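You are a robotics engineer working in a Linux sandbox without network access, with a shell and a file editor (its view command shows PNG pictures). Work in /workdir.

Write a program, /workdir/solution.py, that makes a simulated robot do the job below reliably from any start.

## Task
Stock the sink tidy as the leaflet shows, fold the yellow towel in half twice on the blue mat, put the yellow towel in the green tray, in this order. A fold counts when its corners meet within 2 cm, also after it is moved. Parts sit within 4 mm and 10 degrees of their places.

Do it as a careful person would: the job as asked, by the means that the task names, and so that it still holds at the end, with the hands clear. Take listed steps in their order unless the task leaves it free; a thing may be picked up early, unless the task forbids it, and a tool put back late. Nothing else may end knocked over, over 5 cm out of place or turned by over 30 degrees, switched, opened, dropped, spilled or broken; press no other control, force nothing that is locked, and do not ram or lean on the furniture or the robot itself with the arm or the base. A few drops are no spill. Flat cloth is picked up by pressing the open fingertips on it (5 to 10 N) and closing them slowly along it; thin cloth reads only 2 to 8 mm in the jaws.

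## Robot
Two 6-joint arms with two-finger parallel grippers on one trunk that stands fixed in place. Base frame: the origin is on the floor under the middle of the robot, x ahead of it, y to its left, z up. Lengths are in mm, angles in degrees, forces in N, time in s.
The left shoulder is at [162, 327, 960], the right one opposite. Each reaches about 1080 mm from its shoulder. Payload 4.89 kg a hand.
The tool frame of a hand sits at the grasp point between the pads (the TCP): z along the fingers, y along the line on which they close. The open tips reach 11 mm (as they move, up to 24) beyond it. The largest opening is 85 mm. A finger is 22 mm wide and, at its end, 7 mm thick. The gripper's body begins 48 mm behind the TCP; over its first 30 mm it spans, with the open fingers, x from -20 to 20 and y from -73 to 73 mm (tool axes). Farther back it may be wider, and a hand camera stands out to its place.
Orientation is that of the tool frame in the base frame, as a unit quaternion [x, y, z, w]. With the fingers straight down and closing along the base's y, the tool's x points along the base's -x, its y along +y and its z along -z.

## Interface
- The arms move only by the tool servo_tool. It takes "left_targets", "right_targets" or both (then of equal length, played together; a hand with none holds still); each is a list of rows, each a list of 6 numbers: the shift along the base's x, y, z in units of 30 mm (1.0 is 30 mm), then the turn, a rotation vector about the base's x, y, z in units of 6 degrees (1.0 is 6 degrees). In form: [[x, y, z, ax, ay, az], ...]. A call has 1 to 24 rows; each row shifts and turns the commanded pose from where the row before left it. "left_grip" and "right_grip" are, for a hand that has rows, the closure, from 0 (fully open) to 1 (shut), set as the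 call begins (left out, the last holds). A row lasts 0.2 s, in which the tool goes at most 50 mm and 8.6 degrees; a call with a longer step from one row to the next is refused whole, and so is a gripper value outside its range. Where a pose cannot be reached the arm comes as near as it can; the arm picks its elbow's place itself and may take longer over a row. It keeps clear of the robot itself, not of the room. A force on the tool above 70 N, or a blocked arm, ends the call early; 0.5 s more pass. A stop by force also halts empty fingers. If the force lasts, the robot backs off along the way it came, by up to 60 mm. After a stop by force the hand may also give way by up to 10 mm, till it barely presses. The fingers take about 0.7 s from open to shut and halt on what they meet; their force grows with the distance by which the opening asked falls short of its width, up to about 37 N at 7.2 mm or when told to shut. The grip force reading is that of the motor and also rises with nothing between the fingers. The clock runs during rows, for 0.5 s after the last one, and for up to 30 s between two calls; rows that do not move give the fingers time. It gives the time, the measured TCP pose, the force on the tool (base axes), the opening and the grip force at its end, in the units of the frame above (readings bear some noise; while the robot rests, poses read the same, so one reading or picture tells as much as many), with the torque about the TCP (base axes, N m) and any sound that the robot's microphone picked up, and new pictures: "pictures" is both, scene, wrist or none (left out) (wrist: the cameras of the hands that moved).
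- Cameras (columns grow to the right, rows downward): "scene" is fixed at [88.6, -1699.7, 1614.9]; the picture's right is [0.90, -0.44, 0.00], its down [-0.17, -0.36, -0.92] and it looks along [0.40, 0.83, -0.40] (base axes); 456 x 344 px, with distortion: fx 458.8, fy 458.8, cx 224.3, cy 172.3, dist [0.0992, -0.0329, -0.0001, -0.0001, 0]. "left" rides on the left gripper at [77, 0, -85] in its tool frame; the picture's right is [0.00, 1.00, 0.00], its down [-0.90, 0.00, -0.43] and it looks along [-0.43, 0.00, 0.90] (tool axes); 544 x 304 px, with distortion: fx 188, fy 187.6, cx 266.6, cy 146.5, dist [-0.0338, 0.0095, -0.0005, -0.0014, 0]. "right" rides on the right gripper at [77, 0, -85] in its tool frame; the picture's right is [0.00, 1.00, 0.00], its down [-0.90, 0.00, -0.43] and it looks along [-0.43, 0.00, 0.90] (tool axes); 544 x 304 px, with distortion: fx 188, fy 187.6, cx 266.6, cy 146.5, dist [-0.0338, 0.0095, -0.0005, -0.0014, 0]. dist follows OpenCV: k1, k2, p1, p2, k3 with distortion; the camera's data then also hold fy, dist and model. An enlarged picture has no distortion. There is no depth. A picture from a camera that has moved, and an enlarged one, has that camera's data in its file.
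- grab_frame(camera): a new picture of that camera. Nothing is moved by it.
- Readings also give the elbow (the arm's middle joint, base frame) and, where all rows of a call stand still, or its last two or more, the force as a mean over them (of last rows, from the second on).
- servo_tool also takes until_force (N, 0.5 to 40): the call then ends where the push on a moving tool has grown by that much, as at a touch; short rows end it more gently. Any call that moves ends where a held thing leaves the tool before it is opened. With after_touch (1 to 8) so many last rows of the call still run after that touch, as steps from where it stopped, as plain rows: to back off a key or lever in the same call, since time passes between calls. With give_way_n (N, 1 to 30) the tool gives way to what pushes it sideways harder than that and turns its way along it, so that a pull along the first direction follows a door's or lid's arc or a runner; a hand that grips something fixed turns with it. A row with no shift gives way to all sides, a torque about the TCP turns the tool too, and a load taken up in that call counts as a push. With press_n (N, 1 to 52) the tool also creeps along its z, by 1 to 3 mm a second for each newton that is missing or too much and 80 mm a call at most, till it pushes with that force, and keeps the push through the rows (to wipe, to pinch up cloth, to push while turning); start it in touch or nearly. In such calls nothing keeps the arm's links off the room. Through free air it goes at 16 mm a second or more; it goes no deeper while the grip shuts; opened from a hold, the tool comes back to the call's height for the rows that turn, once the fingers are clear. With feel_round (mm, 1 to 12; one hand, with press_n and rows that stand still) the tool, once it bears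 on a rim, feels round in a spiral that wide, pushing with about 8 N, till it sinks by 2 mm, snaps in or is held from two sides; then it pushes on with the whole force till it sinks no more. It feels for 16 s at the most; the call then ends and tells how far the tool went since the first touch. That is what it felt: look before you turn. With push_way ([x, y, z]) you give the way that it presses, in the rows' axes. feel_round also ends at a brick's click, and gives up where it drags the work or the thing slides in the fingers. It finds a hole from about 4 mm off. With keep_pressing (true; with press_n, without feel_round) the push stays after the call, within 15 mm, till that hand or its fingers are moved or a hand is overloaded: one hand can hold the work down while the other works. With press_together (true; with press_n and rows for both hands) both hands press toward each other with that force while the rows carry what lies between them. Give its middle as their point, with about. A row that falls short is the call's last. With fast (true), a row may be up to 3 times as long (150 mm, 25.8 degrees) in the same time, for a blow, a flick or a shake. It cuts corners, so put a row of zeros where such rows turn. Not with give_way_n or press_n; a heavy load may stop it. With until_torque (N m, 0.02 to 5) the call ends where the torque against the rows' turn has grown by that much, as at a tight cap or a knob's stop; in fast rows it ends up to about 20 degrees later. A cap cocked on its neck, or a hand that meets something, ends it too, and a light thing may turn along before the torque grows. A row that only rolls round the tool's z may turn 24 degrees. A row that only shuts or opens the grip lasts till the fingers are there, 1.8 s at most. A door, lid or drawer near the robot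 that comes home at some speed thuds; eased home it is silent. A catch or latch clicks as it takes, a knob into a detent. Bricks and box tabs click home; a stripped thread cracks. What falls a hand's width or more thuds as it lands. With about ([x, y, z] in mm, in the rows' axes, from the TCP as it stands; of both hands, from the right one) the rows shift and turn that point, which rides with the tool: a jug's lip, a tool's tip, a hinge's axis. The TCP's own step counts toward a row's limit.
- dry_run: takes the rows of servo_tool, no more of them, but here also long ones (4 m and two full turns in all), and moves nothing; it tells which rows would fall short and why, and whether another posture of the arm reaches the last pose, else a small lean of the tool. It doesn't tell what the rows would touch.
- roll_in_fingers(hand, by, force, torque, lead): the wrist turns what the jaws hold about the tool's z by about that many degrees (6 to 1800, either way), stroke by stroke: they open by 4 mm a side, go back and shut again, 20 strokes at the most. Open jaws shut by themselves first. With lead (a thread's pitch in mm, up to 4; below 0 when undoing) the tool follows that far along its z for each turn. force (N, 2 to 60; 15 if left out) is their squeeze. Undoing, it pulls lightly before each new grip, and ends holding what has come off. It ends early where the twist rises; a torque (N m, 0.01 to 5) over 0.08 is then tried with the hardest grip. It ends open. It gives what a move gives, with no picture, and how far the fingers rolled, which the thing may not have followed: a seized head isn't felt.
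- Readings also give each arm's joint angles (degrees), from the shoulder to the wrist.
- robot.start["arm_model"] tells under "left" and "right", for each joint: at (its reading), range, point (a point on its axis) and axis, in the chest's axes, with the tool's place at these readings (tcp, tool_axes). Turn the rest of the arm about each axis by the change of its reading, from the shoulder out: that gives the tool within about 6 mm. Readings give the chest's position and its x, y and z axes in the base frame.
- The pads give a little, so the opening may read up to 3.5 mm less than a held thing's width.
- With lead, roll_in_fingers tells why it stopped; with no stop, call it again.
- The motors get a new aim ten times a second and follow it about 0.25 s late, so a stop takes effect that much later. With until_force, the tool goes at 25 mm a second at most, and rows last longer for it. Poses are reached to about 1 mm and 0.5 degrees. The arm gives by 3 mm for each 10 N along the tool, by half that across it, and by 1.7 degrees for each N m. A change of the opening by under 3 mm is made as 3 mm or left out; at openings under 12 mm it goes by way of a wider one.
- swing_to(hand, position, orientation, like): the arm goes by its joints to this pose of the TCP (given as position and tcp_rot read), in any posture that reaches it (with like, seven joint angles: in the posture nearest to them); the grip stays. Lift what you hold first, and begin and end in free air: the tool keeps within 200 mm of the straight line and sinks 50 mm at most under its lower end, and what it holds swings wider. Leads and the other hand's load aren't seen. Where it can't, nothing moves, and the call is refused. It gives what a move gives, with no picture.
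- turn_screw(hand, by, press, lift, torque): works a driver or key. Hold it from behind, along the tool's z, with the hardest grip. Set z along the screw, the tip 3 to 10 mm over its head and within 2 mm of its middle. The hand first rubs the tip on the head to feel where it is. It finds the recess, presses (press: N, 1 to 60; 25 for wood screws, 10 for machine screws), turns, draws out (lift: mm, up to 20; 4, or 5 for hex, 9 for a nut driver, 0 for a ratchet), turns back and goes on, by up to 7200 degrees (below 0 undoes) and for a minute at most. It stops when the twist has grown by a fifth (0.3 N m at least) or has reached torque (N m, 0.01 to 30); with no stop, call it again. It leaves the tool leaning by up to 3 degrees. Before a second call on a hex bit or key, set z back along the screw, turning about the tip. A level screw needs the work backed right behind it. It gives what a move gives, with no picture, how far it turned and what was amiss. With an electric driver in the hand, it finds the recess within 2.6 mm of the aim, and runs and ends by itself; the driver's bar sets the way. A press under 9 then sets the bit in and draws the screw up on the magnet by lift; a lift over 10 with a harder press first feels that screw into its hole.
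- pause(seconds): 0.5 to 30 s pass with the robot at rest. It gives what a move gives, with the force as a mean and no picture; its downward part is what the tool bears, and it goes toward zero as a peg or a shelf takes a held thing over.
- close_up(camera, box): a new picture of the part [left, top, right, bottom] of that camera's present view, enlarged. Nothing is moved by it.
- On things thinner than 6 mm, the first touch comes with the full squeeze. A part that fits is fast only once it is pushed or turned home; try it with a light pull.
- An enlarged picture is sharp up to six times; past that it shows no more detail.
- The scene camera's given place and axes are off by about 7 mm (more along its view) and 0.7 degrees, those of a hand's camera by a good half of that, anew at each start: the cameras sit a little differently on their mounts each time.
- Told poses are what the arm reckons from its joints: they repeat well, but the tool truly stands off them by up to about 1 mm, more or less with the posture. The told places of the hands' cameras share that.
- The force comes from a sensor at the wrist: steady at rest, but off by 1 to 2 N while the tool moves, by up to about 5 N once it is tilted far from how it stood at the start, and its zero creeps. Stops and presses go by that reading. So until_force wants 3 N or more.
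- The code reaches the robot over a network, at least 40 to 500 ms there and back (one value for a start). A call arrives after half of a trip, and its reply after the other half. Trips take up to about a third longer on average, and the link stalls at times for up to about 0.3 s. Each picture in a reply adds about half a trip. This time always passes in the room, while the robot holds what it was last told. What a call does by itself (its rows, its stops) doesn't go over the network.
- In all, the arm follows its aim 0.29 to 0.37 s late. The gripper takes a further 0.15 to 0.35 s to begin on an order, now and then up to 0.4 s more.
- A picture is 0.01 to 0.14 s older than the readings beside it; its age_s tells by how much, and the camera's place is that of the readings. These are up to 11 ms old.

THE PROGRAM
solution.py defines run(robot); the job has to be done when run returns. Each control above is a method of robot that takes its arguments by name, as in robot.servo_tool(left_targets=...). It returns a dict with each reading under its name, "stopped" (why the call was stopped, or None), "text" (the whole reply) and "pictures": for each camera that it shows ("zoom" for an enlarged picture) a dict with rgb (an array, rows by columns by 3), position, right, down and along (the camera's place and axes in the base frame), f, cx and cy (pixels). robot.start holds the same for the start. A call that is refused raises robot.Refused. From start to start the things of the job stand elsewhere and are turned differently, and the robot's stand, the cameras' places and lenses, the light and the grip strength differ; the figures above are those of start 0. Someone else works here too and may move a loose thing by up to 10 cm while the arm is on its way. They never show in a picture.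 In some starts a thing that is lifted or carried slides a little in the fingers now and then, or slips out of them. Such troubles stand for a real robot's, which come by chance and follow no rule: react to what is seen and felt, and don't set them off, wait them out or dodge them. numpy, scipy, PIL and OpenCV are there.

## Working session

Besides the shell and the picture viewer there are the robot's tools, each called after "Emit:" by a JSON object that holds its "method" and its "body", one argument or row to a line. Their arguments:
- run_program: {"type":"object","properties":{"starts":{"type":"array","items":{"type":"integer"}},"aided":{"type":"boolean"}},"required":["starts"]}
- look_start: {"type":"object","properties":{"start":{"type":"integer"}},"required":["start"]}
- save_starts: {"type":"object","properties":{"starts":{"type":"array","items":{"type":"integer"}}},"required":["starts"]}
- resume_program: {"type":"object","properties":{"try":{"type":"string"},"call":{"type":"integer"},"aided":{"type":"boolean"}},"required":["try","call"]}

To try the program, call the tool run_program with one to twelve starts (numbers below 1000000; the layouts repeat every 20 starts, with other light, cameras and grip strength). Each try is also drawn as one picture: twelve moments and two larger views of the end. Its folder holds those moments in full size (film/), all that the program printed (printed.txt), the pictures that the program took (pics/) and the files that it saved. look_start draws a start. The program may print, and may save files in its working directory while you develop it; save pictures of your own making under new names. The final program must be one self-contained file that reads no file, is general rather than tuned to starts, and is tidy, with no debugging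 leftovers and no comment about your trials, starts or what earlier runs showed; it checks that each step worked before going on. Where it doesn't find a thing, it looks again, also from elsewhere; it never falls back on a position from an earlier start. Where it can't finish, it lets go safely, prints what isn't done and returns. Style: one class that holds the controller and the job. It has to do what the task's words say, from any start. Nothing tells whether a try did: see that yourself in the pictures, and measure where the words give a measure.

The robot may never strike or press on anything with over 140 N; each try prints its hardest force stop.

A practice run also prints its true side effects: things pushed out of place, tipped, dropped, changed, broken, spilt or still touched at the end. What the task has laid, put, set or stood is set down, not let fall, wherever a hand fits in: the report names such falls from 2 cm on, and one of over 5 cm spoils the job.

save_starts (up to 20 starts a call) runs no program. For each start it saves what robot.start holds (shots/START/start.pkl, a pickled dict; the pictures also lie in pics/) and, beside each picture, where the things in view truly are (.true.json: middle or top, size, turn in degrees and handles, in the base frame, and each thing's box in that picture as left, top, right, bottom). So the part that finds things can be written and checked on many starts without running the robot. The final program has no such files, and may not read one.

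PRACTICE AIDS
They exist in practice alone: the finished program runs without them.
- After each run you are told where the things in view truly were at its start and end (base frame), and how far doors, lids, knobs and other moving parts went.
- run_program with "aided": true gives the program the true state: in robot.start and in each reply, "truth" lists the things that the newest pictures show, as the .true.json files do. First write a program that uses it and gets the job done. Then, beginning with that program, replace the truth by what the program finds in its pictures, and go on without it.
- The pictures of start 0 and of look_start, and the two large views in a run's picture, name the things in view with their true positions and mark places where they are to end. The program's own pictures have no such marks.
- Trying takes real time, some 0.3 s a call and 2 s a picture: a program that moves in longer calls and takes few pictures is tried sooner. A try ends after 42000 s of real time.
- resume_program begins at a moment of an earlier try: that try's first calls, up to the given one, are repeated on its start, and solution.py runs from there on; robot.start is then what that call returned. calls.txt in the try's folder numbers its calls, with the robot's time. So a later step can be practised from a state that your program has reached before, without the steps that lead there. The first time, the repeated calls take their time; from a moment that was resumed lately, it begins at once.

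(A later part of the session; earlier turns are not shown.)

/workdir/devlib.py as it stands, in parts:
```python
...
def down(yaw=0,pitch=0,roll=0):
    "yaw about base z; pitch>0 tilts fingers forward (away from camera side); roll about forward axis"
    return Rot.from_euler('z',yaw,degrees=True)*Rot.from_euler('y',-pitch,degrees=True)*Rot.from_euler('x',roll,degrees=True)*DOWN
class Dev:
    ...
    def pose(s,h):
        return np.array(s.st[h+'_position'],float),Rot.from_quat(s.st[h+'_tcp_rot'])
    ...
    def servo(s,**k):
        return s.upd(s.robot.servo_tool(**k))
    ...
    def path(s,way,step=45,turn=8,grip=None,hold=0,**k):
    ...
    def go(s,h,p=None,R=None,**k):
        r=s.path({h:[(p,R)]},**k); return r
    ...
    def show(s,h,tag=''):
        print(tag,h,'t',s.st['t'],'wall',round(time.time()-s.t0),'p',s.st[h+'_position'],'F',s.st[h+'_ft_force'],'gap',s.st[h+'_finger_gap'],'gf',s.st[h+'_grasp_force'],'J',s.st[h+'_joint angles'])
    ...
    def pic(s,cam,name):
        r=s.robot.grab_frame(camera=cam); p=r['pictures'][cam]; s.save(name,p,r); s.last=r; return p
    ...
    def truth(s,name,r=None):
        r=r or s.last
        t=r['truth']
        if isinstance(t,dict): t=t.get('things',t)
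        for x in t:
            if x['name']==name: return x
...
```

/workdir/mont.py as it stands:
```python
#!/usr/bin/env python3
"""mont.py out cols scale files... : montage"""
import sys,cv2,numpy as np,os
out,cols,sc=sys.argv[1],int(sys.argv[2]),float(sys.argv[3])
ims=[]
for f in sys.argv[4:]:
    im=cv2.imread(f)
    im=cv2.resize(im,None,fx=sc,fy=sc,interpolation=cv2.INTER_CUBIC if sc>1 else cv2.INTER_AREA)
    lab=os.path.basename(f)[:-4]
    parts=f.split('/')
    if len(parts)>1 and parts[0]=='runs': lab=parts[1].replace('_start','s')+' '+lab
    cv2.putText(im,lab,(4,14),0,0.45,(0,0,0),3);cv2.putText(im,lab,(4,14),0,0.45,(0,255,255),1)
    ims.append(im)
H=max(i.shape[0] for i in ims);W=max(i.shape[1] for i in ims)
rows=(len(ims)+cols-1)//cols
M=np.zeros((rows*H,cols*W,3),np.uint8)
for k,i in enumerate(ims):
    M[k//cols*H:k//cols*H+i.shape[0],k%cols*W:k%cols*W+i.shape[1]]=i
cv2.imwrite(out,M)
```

View /workdir/tmp/m.png

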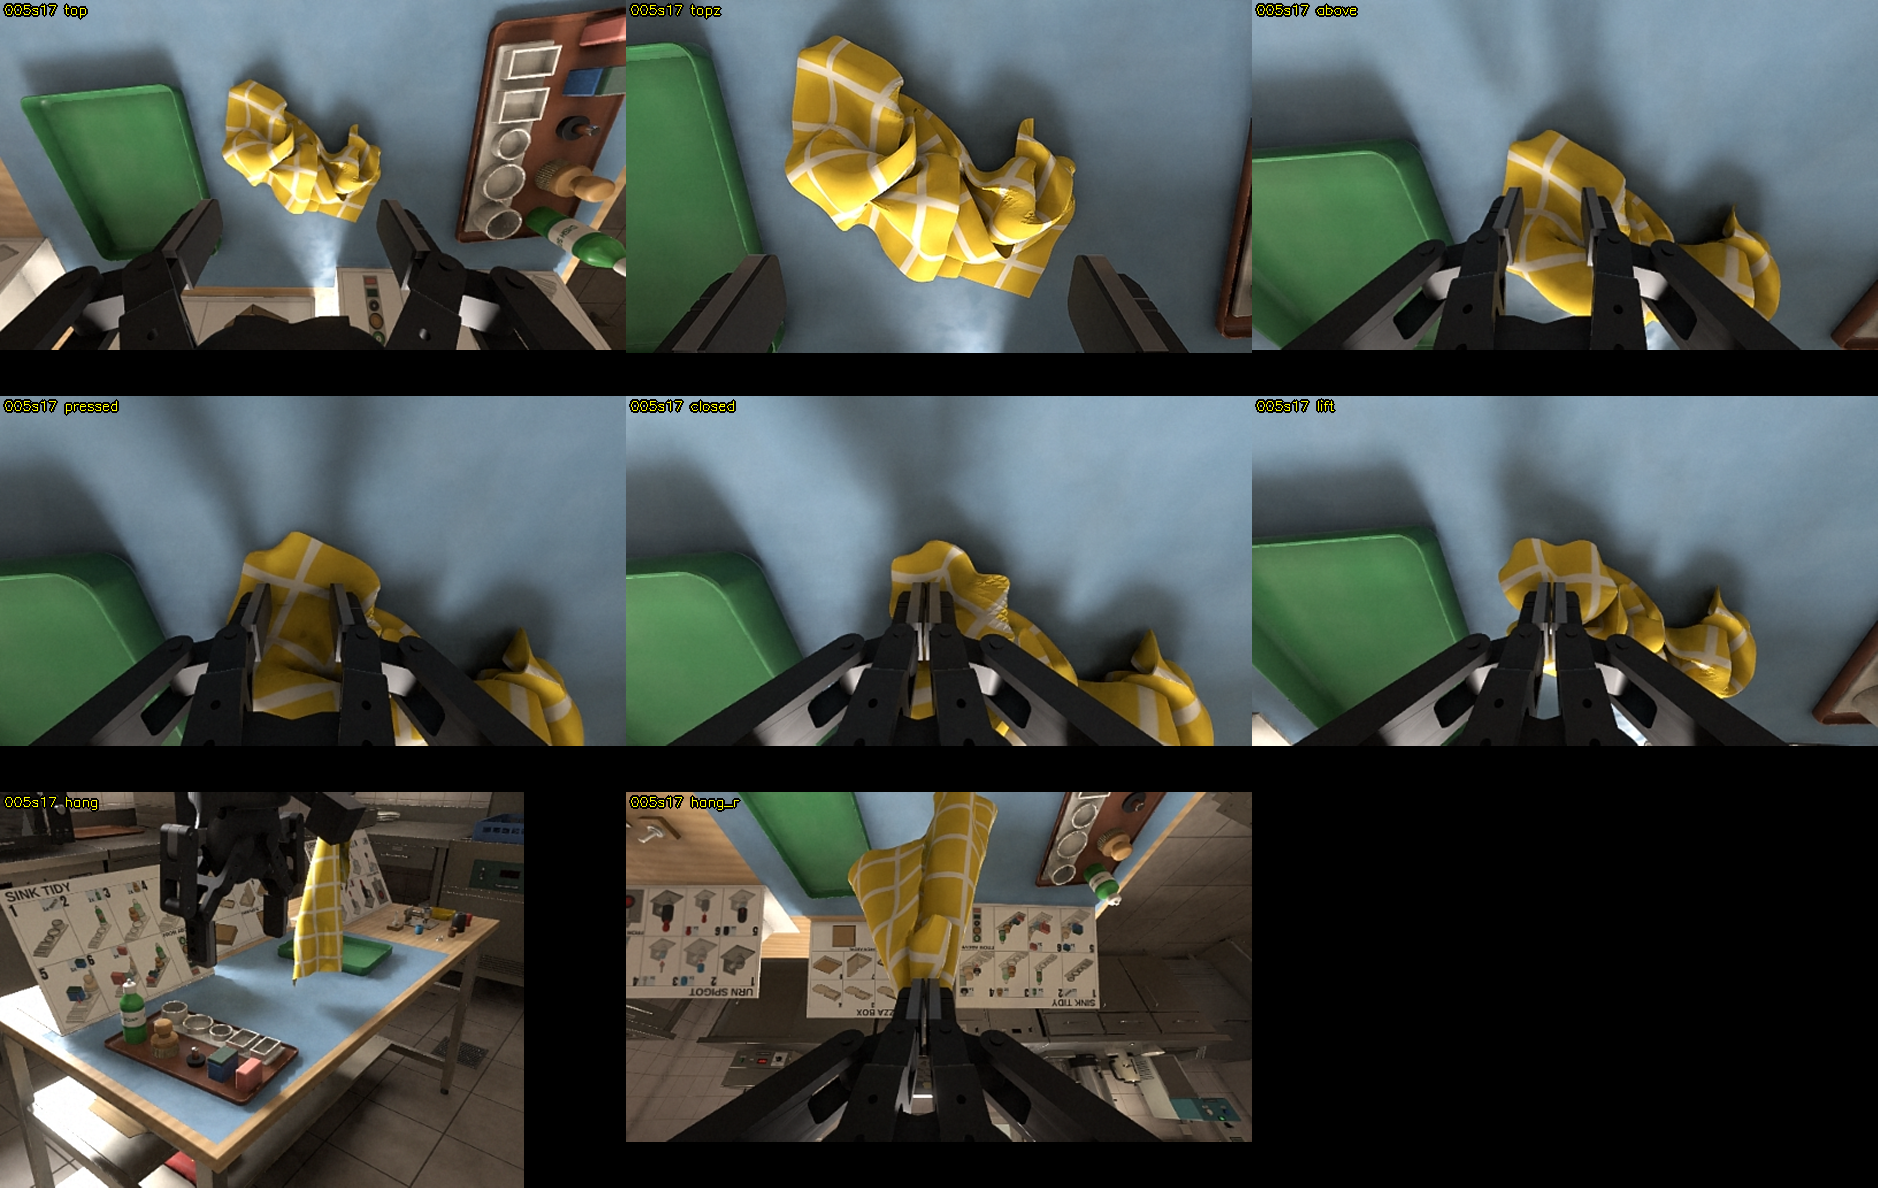

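```bash
cd /workdir
cat >> devlib.py <<'EOF'

def ik(h,p,R):
    "joint angles (j1,j2,j4,j5,j6) and stretch distance"
    sg=1 if h=='right' else -1
    z=R.apply([0,0,1]); W=np.array(p,float)-242*z-[60,-420*sg,960]
    r=np.hypot(W[0],W[1]); a=np.arctan2(W[1],W[0])-sg*np.arcsin(min(1,134/r))
    u=np.array([np.cos(a),np.sin(a),0]); n=np.array([-np.sin(a),np.cos(a),0])
    a6=np.cross(z,n); a6/=np.linalg.norm(a6)
    P=W-100*a6
    return np.hypot(P@u,P[2])
EOF
cat > solution.py <<'EOF'
import sys; sys.path.insert(0,'/workdir')
from devlib import *
def run(robot):
    d=Dev(robot)
    ry=robot.start['right_position'][0]
    var=0 if abs(ry-632.9)<2 else 1 if abs(ry-697.7)<2 else 2
    dep,gr,pit=[(18,0.6,12),(12,0.7,12),(24,0.6,20)][var]
    print('var',var,time.time())
    c1=np.array([645,98,0.]); c0=np.array([655,-66,0.])
    gl=c1+dep*np.array([0.49,-0.87,0]); grr=c0+dep*np.array([0,1,0])
    Rl=down(-60,pit); Rr=down(90,pit)
    gl-=Rl.apply([0,0,24])*[1,1,0]; grr-=Rr.apply([0,0,24])*[1,1,0]
    d.path({'left':[(gl+[0,0,900],Rl),(gl+[0,0,785],Rl)],'right':[(grr+[0,0,900],Rr),(grr+[0,0,785],Rr)]},grip=gr)
    d.show('left');d.show('right')
    d.pic('left','a_l'); d.pic('right','a_r')
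    r=d.path({'left':[(gl+[0,0,769],Rl)],'right':[(grr+[0,0,769],Rr)]},step=8)
    d.show('left');d.show('right')
    Z=[[0]*6]
    r=d.servo(left_targets=Z*2,right_targets=Z*2,press_n=6); d.show('left','press');d.show('right')
    r=d.servo(left_targets=Z*2,right_targets=Z*2,press_n=6,left_grip=1,right_grip=1); d.show('left','closed');d.show('right')
    d.pic('left','b_l'); d.pic('right','b_r')
    d.path({'left':[(gl+[0,0,860],Rl),([650,95,1200],down(-90,10))],'right':[(grr+[0,0,860],Rr),([650,-85,1200],down(90,10))]},step=40)
    d.show('left','up');d.show('right')
    d.pic('scene','up_s'); print(d.truth('yellow towel'))
    d.path({'left':[([650,145,1200],None)],'right':[([650,-135,1200],None)]},step=5,until_force=3)
    d.show('left','taut');d.show('right')
    d.pic('scene','taut_s'); print(d.truth('yellow towel'))
    d.pic('left','c_l'); d.pic('right','c_r')
    print(time.time())
EOF
```

```text
(no output)
```

Emit:
{"method": "run_program", "body": {
  "starts": [3,6,18],
  "aided": true
}}

```text
start 3: the program ran to its end; ended at 22 s after 14 calls; force stops 0; side effects: kit towel is still touched; picture: runs/006_start3/film.png
truly, at the start (base frame, mm): white sink tidy middle [442.0, -69.0, 762.0], turned 0.0 degrees; small dish soap bottle middle [350.0, 58.0, 808.0], turned 0.0 degrees; wooden palm brush middle [350.0, -20.0, 775.0], turned 180.0 degrees; black sink stopper middle [350.0, -94.0, 760.0], turned 180.0 degrees; blue scouring block middle [350.0, -156.0, 765.0], turned 0.0 degrees; pink soap bar middle [350.0, -211.0, 764.0], turned 0.0 degrees; yellow towel middle [728.0, -13.0, 760.0], its own corners [[655.0, -66.0, 743.0], [645.0, 98.0, 742.0], [733.0, 63.0, 767.0], [812.0, -109.0, 741.0]], 25% lying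 open; blue mat top [715.0, 10.0, 740.0], turned 0.0 degrees; linen tray top [1021.0, 18.0, 744.0], turned 26.0 degrees; sink tidy leaflet middle [452.0, 335.0, 873.0], turned 8.0 degrees; small brown tray middle [392.0, -70.0, 746.0], turned 0.0 degrees
truly, at the end (base frame, mm): white sink tidy middle [442.0, -69.0, 762.0], turned 0.0 degrees; small dish soap bottle middle [350.0, 58.0, 808.0], turned 0.0 degrees; wooden palm brush middle [350.0, -20.0, 775.0], turned 180.0 degrees; black sink stopper middle [350.0, -94.0, 760.0], turned 180.0 degrees; blue scouring block middle [350.0, -156.0, 765.0], turned 0.0 degrees; pink soap bar middle [350.0, -211.0, 764.0], turned 0.0 degrees; yellow towel middle [658.0, -22.0, 1004.0], its own corners [[645.0, -139.0, 1174.0], [649.0, 158.0, 1175.0], [652.0, 88.0, 779.0], [651.0, -157.0, 822.0]], 9% lying open; blue mat top [715.0, 10.0, 740.0], turned 0.0 degrees; linen tray top [1021.0, 18.0, 744.0], turned 26.0 degrees
var 0 1798471221.9430711
 left t 3.9 wall 16 p [650.9, 87.4, 785.1] F [0.0, 0.9, 0.3] gap 33.6 gf 0.0 J [14.9, 37.5, 0.0, 100.4, 146.5, 81.6, -44.5]
 right t 3.9 wall 16 p [654.4, -52.7, 784.7] F [-0.1, -0.1, 0.5] gap 34.4 gf 0.2 J [16.6, 40.3, 0.0, 92.8, 136.5, 78.5, -73.0]
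 left t 6.9 wall 52 p [651.6, 87.1, 768.6] F [-0.4, 0.9, 0.4] gap 33.6 gf 0.0 J [14.9, 39.2, 0.0, 100.5, 148.4, 81.6, -44.5]
 right t 6.9 wall 52 p [655.4, -52.7, 769.7] F [0.5, -0.7, 0.9] gap 34.4 gf 0.0 J [16.6, 41.9, 0.0, 92.9, 138.1, 78.6, -73.0]
press left t 8.3 wall 69 p [651.9, 85.7, 765.0] F [-0.7, 0.6, 1.4] gap 33.6 gf 0.4 J [15.0, 39.7, 0.0, 100.3, 148.7, 81.6, -44.4]
 right t 8.3 wall 69 p [655.6, -52.4, 766.5] F [-0.7, -0.6, 1.4] gap 34.4 gf 0.1 J [16.6, 42.1, 0.0, 93.0, 138.5, 78.6, -73.0]
closed left t 10.6 wall 104 p [651.7, 85.9, 765.7] F [-0.9, 0.7, 5.0] gap 0.8 gf 42.9 J [15.0, 39.6, 0.0, 100.3, 148.7, 81.6, -44.4]
 right t 10.6 wall 104 p [654.8, -51.5, 766.3] F [-2.3, -1.8, 7.1] gap 12.0 gf 40.1 J [16.7, 42.2, 0.0, 93.0, 138.8, 78.7, -72.8]
up left t 15.3 wall 182 p [650.8, 94.6, 1197.9] F [-0.6, 0.7, 0.1] gap 0.4 gf 42.8 J [13.8, 21.8, 0.0, 56.8, 80.8, 80.2, -75.8]
 right t 15.3 wall 182 p [650.2, -85.3, 1197.4] F [-0.2, -0.3, 0.3] gap 12.0 gf 40.6 J [14.5, 22.2, 0.0, 56.3, 81.1, 79.9, -75.4]
{'name': 'yellow towel', 'centre': [655.0, -8.0, 993.0], 'corners': [[653.0, -137.0, 819.0], [685.0, -124.0, 816.0], [693.0, 101.0, 776.0], [615.0, 82.0, 1093.0]], 'top_z': 1190.0, 'own_corners': [[645.0, -92.0, 1172.0], [650.0, 109.0, 1174.0], [693.0, 101.0, 776.0], [648.0, -119.0, 821.0]], 'lies_open': 0.17}
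  stopped: stopped in row 11 (right hand): the force on the tool changed by as much as was asked; the commanded pose now lies on the row's line, as far along as the tool got
taut left t 19.5 wall 228 p [649.4, 143.2, 1199.3] F [-0.1, -1.6, 0.1] gap 0.4 gf 42.5 J [9.5, 18.6, 0.0, 60.9, 80.9, 80.0, -80.3]
 right t 19.5 wall 228 p [650.2, -132.8, 1199.4] F [-0.4, 2.3, 0.2] gap 12.0 gf 40.3 J [10.3, 19.2, 0.0, 60.1, 81.1, 79.7, -79.6]
{'name': 'yellow towel', 'centre': [657.0, -22.0, 1004.0], 'corners': [[643.0, -171.0, 837.0], [663.0, -171.0, 820.0], [649.0, 158.0, 1175.0], [649.0, 158.0, 1175.0]], 'top_z': 1193.0, 'own_corners': [[645.0, -139.0, 1174.0], [649.0, 158.0, 1175.0], [652.0, 88.0, 780.0], [647.0, -161.0, 823.0]], 'lies_open': 0.09}
1798471472.235926

start 6: the program ran to its end; ended at 16 s after 14 calls; force stops 0; side effects: kit towel is still touched; picture: runs/006_start6/film.png
truly, at the start (base frame, mm): white sink tidy middle [424.0, 12.0, 762.0], turned 9.0 degrees; small dish soap bottle middle [313.0, 123.0, 808.0], turned 9.0 degrees; wooden palm brush middle [325.0, 46.0, 775.0], turned -171.0 degrees; black sink stopper middle [337.0, -27.0, 760.0], turned -171.0 degrees; blue scouring block middle [347.0, -88.0, 765.0], turned 9.0 degrees; pink soap bar middle [355.0, -142.0, 764.0], turned 9.0 degrees; yellow towel middle [728.0, -13.0, 760.0], its own corners [[655.0, -66.0, 743.0], [645.0, 98.0, 742.0], [733.0, 63.0, 767.0], [812.0, -109.0, 741.0]], 25% lying open; blue mat top [715.0, 10.0, 740.0], turned 0.0 degrees; linen tray top [966.0, -46.0, 744.0], turned -3.0 degrees; sink tidy leaflet middle [457.0, 329.0, 873.0], turned -5.0 degrees; pizza box leaflet middle [920.0, 368.0, 873.0], turned 0.0 degrees
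truly, at the end (base frame, mm): white sink tidy middle [424.0, 12.0, 762.0], turned 9.0 degrees; small dish soap bottle middle [313.0, 123.0, 808.0], turned 9.0 degrees; wooden palm brush middle [325.0, 46.0, 775.0], turned -171.0 degrees; black sink stopper middle [337.0, -27.0, 760.0], turned -171.0 degrees; blue scouring block middle [347.0, -88.0, 765.0], turned 9.0 degrees; pink soap bar middle [355.0, -142.0, 764.0], turned 9.0 degrees; yellow towel middle [660.0, -104.0, 987.0], its own corners [[650.0, -148.0, 1181.0], [627.0, -148.0, 960.0], [683.0, -142.0, 753.0], [695.0, -68.0, 859.0]], 12% lying open; blue mat top [715.0, 10.0, 740.0], turned 0.0 degrees; linen tray top [966.0, -46.0, 744.0], turned -3.0 degrees
var 1 1798471221.9436803
 left t 3.7 wall 15 p [649.0, 92.0, 784.8] F [-0.5, -0.9, -0.3] gap 25.7 gf 0.0 J [14.6, 37.1, 0.0, 101.1, 146.9, 81.7, -44.7]
 right t 3.7 wall 15 p [654.5, -58.3, 784.4] F [-0.5, 0.2, -0.2] gap 25.1 gf 0.1 J [16.1, 40.1, 0.0, 93.2, 136.5, 78.3, -73.5]
 left t 5.2 wall 32 p [647.9, 91.5, 768.9] F [-0.7, -0.7, 0.1] gap 25.7 gf 0.0 J [14.7, 38.7, 0.0, 101.4, 148.8, 81.7, -44.6]
 right t 5.2 wall 32 p [655.0, -59.1, 769.1] F [-0.4, 0.3, 0.1] gap 25.1 gf 0.0 J [16.1, 41.5, 0.0, 93.8, 138.8, 78.7, -73.4]
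press left t 6.4 wall 45 p [647.8, 91.6, 765.8] F [-0.2, -0.7, 3.0] gap 25.7 gf 0.4 J [14.7, 39.0, 0.0, 101.4, 149.1, 81.7, -44.6]
 right t 6.4 wall 45 p [655.4, -58.0, 765.2] F [-0.3, 0.3, 0.8] gap 25.1 gf 0.1 J [16.2, 42.0, 0.0, 93.6, 139.1, 78.7, -73.3]
closed left t 8.3 wall 71 p [648.2, 91.6, 766.1] F [-0.9, -0.3, 5.1] gap 0.0 gf 33.7 J [14.5, 39.1, 0.0, 101.3, 148.8, 81.2, -44.7]
 right t 8.3 wall 71 p [655.2, -57.9, 765.3] F [-2.0, -0.3, 6.4] gap 1.9 gf 36.6 J [16.2, 42.0, 0.0, 93.6, 139.1, 78.7, -73.3]
up left t 12.0 wall 125 p [649.8, 94.5, 1197.9] F [0.4, 0.4, 0.0] gap 0.0 gf 28.6 J [13.9, 21.4, 0.0, 57.5, 81.5, 80.4, -76.2]
 right t 12.0 wall 125 p [649.4, -84.7, 1197.2] F [-0.4, -0.1, -1.1] gap 1.9 gf 36.1 J [14.6, 21.9, 0.0, 56.8, 81.5, 80.1, -75.2]
{'name': 'yellow towel', 'centre': [661.0, -64.0, 984.0], 'corners': [[636.0, -143.0, 789.0], [733.0, -18.0, 895.0], [630.0, 5.0, 944.0], [605.0, -142.0, 809.0]], 'top_z': 1208.0, 'own_corners': [[649.0, -97.0, 1177.0], [617.0, -93.0, 955.0], [665.0, -114.0, 753.0], [711.0, -53.0, 857.0]], 'lies_open': 0.12}
taut left t 15.1 wall 168 p [650.4, 144.8, 1199.9] F [0.0, -0.6, 0.1] gap 0.0 gf 29.0 J [9.4, 18.4, 0.0, 61.1, 81.3, 80.1, -80.8]
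 right t 15.1 wall 168 p [650.3, -135.7, 1201.2] F [-0.1, 0.6, -0.8] gap 1.9 gf 35.8 J [10.1, 18.9, 0.0, 60.3, 81.2, 79.9, -79.8]
{'name': 'yellow towel', 'centre': [664.0, -104.0, 987.0], 'corners': [[621.0, -170.0, 815.0], [696.0, -142.0, 817.0], [713.0, -37.0, 898.0], [611.0, -55.0, 950.0]], 'top_z': 1212.0, 'own_corners': [[650.0, -148.0, 1181.0], [633.0, -152.0, 960.0], [693.0, -139.0, 754.0], [699.0, -63.0, 860.0]], 'lies_open': 0.11}
1798471398.8861022

start 18: the program ran to its end; ended at 35 s after 17 calls; force stops 0; side effects: kit towel is still touched; picture: runs/006_start18/film.png
truly, at the start (base frame, mm): white sink tidy middle [431.0, -6.0, 762.0], turned 3.0 degrees; small dish soap bottle middle [332.0, 116.0, 808.0], turned 3.0 degrees; wooden palm brush middle [336.0, 38.0, 775.0], turned -177.0 degrees; black sink stopper middle [340.0, -36.0, 760.0], turned -177.0 degrees; blue scouring block middle [343.0, -97.0, 765.0], turned 3.0 degrees; pink soap bar middle [346.0, -152.0, 764.0], turned 3.0 degrees; yellow towel middle [728.0, -13.0, 760.0], its own corners [[655.0, -66.0, 743.0], [645.0, 98.0, 742.0], [733.0, 63.0, 767.0], [812.0, -109.0, 741.0]], 25% lying open; blue mat top [715.0, 10.0, 740.0], turned 0.0 degrees; linen tray top [1025.0, 1.0, 744.0], turned -13.0 degrees; sink tidy leaflet middle [453.0, 357.0, 873.0], turned -3.0 degrees; pizza box leaflet middle [920.0, 368.0, 873.0], turned 0.0 degrees
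truly, at the end (base frame, mm): white sink tidy middle [431.0, -6.0, 762.0], turned 3.0 degrees; small dish soap bottle middle [332.0, 116.0, 808.0], turned 3.0 degrees; wooden palm brush middle [336.0, 38.0, 775.0], turned -177.0 degrees; black sink stopper middle [340.0, -36.0, 760.0], turned -177.0 degrees; blue scouring block middle [343.0, -97.0, 765.0], turned 3.0 degrees; pink soap bar middle [346.0, -152.0, 764.0], turned 3.0 degrees; yellow towel middle [661.0, -96.0, 1022.0], its own corners [[649.0, -134.0, 1185.0], [612.0, -109.0, 941.0], [668.0, -102.0, 804.0], [627.0, -111.0, 925.0]], 10% lying open; blue mat top [715.0, 10.0, 740.0], turned 0.0 degrees; linen tray top [1025.0, 1.0, 744.0], turned -13.0 degrees
truly, parts that move: brown pizza box left side turns from 90 (shut) to 0 (open) degrees: 0 at the start, 0 to 0 on the way, 0 at the end; brown pizza box left back ear turns from 90 (shut) to 0 (open) degrees: 0 at the start, 0 to 0 on the way, 0 at the end; brown pizza box left front ear turns from 90 (shut) to 0 (open) degrees: 0 at the start, 0 to 0 on the way, 0 at the end; brown pizza box left lid wing turns from 90 (shut) to 0 (open) degrees: 0 at the start, 0 to 0 on the way, 0 at the end
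var 2 1798471222.7061508
 left t 3.9 wall 16 p [652.6, 85.1, 785.5] F [0.2, 0.7, 0.5] gap 34.6 gf 0.1 J [12.9, 37.3, 0.0, 104.7, 156.0, 75.5, -45.3]
 right t 3.9 wall 16 p [654.4, -50.4, 785.8] F [-0.2, 1.0, 0.0] gap 34.6 gf 0.2 J [14.1, 40.0, 0.0, 95.8, 140.9, 70.7, -75.1]
 left t 6.8 wall 50 p [652.5, 84.3, 768.4] F [-0.6, 1.1, -0.2] gap 34.6 gf 0.0 J [12.9, 39.2, 0.0, 104.9, 158.1, 75.5, -45.1]
 right t 6.8 wall 50 p [655.0, -50.0, 768.8] F [-0.4, 0.7, 0.3] gap 34.6 gf 1.0 J [14.1, 41.8, 0.0, 95.8, 142.7, 70.7, -75.1]
press left t 8.3 wall 69 p [653.3, 83.4, 766.4] F [-1.3, 1.2, 4.0] gap 35.0 gf 0.2 J [13.0, 39.6, 0.0, 104.6, 158.1, 75.5, -45.1]
 right t 8.3 wall 69 p [655.1, -49.0, 765.9] F [0.2, 0.1, 2.4] gap 34.6 gf 0.0 J [14.2, 42.1, 0.0, 95.7, 143.0, 70.8, -75.0]
closed left t 10.4 wall 102 p [653.6, 83.0, 767.5] F [-0.8, 0.7, 6.5] gap 0.0 gf 25.2 J [13.0, 39.5, 0.0, 104.6, 158.1, 75.5, -45.1]
 right t 10.4 wall 102 p [654.3, -48.6, 766.8] F [-3.5, 0.7, 6.6] gap 4.9 gf 31.0 J [14.2, 42.1, 0.0, 95.7, 142.8, 70.7, -75.0]
  stopped: stopped in row 3 (left hand): the held thing left the tool; the commanded pose is now the measured one
up left t 13.2 wall 158 p [652.7, 83.9, 842.3] F [-0.8, 0.2, -0.5] gap 0.0 gf 24.7 J [13.0, 31.5, 0.0, 103.5, 148.9, 75.5, -45.1]
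 right t 13.2 wall 158 p [656.1, -50.0, 842.6] F [0.2, 1.1, -1.1] gap 4.9 gf 30.8 J [13.9, 35.0, 0.0, 94.0, 134.1, 70.3, -75.2]
{'name': 'yellow towel', 'centre': [718.0, -15.0, 772.0], 'corners': [[809.0, -129.0, 741.0], [840.0, -45.0, 741.0], [637.0, 107.0, 741.0], [615.0, 5.0, 756.0]], 'top_z': 848.0, 'own_corners': [[655.0, -53.0, 829.0], [637.0, 107.0, 741.0], [732.0, 56.0, 767.0], [813.0, -113.0, 741.0]], 'lies_open': 0.26}
taut left t 32.9 wall 438 p [652.9, 143.5, 1197.1] F [0.0, 0.8, -0.6] gap 0.0 gf 25.3 J [7.2, 11.4, 0.0, 74.7, 98.6, 74.2, -50.9]
 right t 32.9 wall 438 p [649.5, -131.3, 1197.7] F [0.1, 1.2, -0.9] gap 4.9 gf 31.4 J [6.7, 16.6, 0.0, 65.6, 84.6, 69.9, -82.8]
{'name': 'yellow towel', 'centre': [662.0, -96.0, 1022.0], 'corners': [[688.0, -150.0, 906.0], [733.0, -90.0, 866.0], [669.0, -28.0, 953.0], [613.0, -121.0, 922.0]], 'top_z': 1198.0, 'own_corners': [[649.0, -134.0, 1185.0], [612.0, -109.0, 941.0], [668.0, -102.0, 804.0], [628.0, -111.0, 925.0]], 'lies_open': 0.1}
1798471687.898742
```

```bash
cd /workdir; ./mont.py tmp/m.png 4 0.9 $(for s in 3 6 18; do for n in a_l b_l a_r b_r; do echo runs/006_start$s/$n.png; done; done) runs/006_start3/{up_s,taut_s,c_l,c_r}.png
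```

```text
(no output)
```

View /workdir/tmp/m.png

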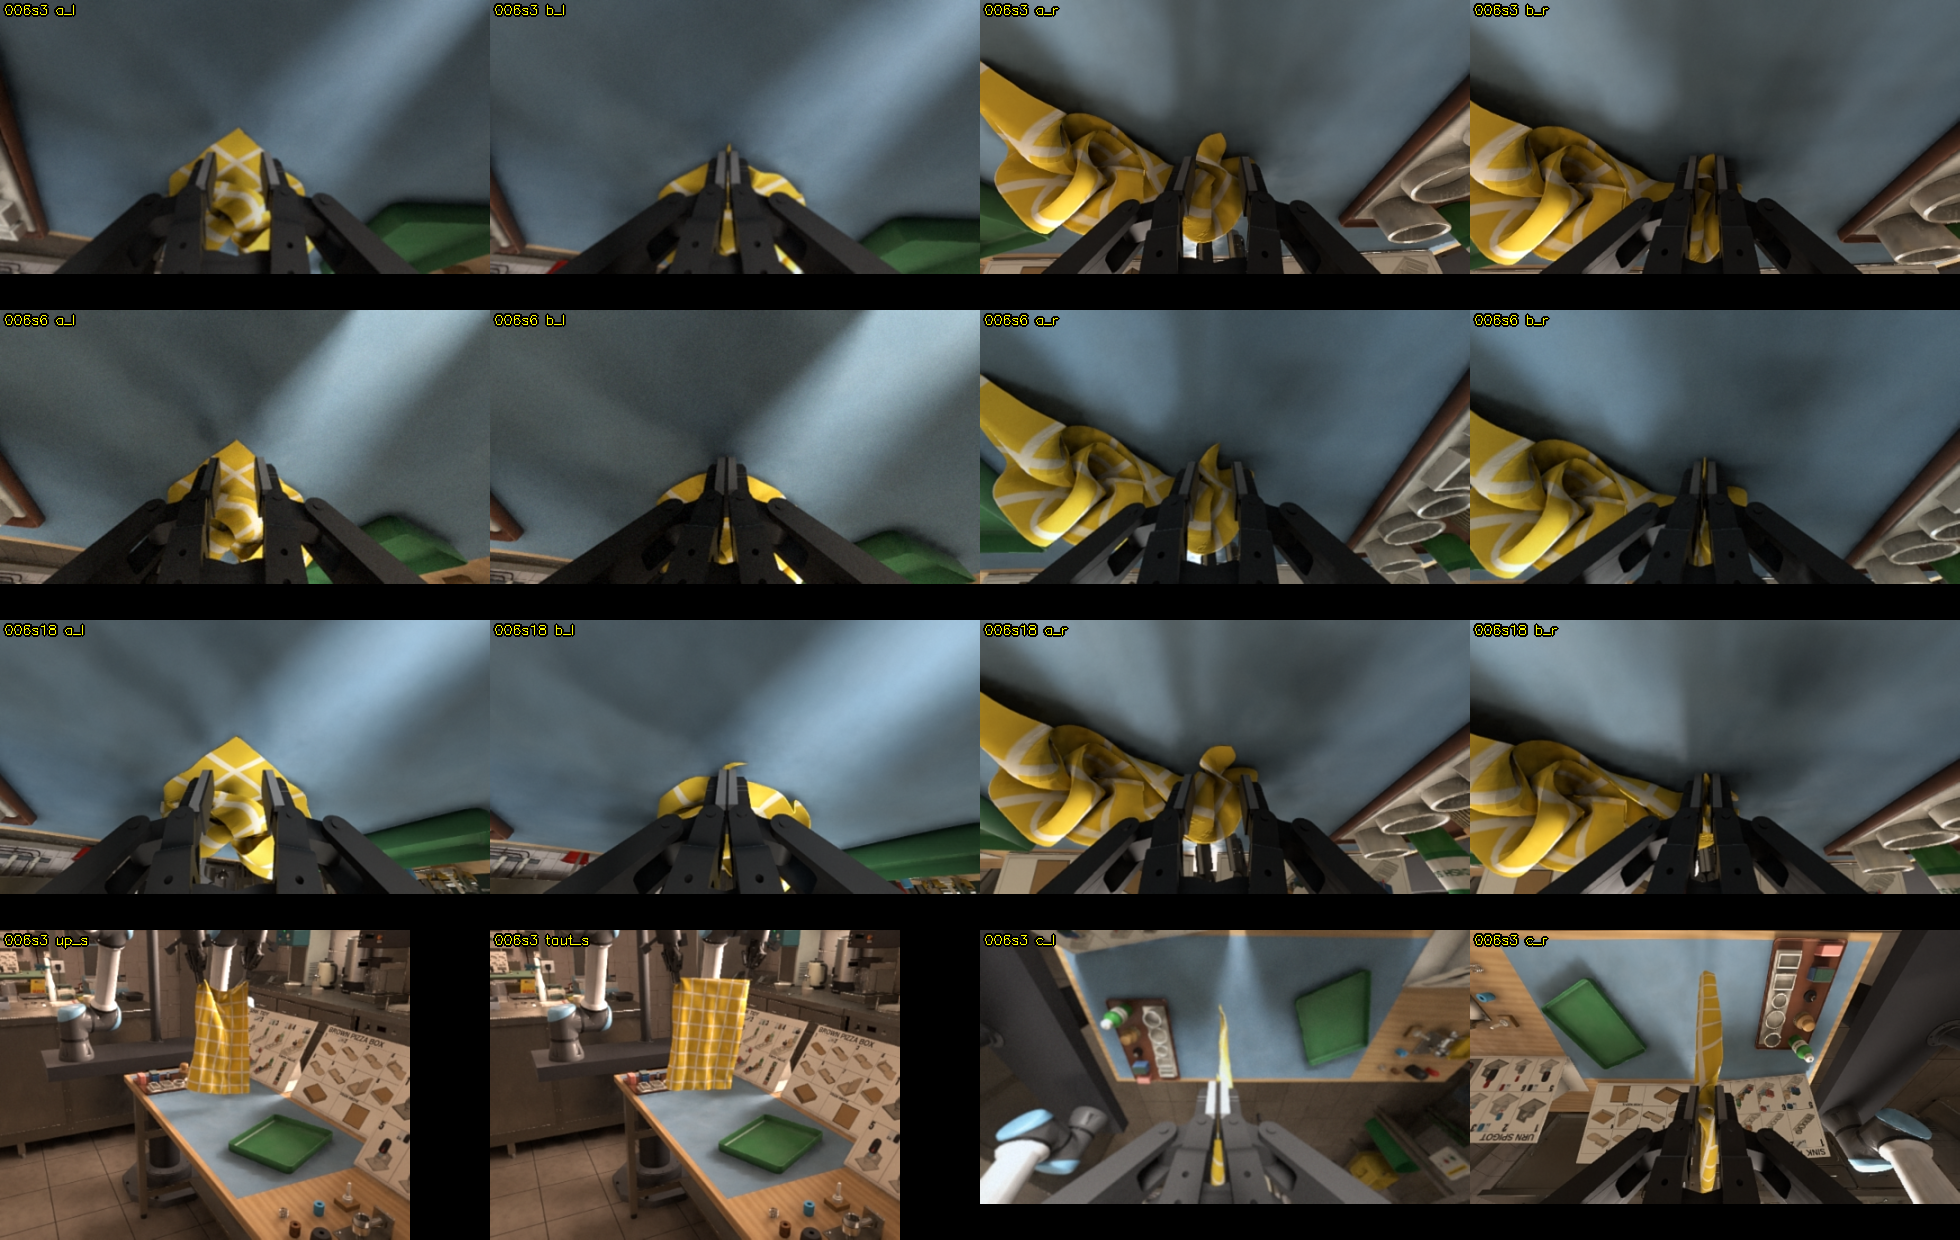

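```bash
cd /workdir; cat >> devlib.py <<'EOF'

def index():
    import os
    for i in range(100):
        try:
            os.close(os.open(f'/workdir/tmp/idx/{i}',os.O_CREAT|os.O_EXCL)); return i
        except FileExistsError: pass
def unit(a): return np.array([np.cos(np.radians(a)),np.sin(np.radians(a)),0])
Z=[[0]*6]
EOF
rm -rf tmp/idx; mkdir -p tmp/idx; chmod 777 tmp/idx; cat > solution.py <<'EOF'
import sys; sys.path.insert(0,'/workdir')
from devlib import *
def run(robot):
    d=Dev(robot)
    var=index()
    # yaw rel. to bisector, depth, side, opening, press, pitch, roll, steps
    V=[(0,18,0,34,6,0,0,1),(0,25,0,34,6,0,0,1),(0,25,0,50,6,0,0,1),(0,18,0,34,10,0,0,1),
       (90,15,0,40,6,0,0,1),(90,25,0,40,6,0,0,1),(90,10,0,50,6,0,0,1),(45,19,2,40,6,0,0,1),
       (45,26,9,40,6,0,0,1),(0,18,0,34,6,0,0,4),(0,25,0,34,6,0,15,1),(0,25,0,50,6,20,0,1)][var]
    ry,dep,side,op,pr,pit,rol,steps=V
    print('var',var,V,'T',round(time.time())%10000)
    c1=np.array([645,98,0.])
    g=c1+dep*unit(-60)-side*unit(30); R=down(-60+ry,pit,rol); g0=g.copy()
    g=g-R.apply([0,0,24])*[1,1,0]; gr=1-op/85
    d.path({'left':[(g+[0,0,900],R),(g+[0,0,790],R)]},grip=gr)
    d.go('left',g+[0,0,769],R,step=10)
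    r=d.servo(left_targets=Z*4,press_n=pr); f0=r['left_ft_force'][2]; z0=r['left_position'][2]
    d.pic('left','a')
    t0=r['t']
    for k in range(steps):
        r=d.servo(left_targets=Z*2,press_n=pr,left_grip=gr+(1-gr)*(k+1)/steps)
    print('pressed',f0,z0,'closed gap',r['left_finger_gap'],'F',r['left_ft_force'],'gf',r['left_grasp_force'],'z',r['left_position'][2],'dt',round(r['t']-t0,1))
    r=d.go('left',g+[0,0,880],R,step=30)
    d.pic('left','b'); p,Rm=d.pose('left')
    d.pic('scene','s')
    t=d.truth('yellow towel')
    print('lifted gap',r['left_finger_gap'],'corner in tool',Rm.inv().apply(np.array(t['own_corners'][1])-p),'T',round(time.time())%10000)
EOF
```

```text
(no output)
```

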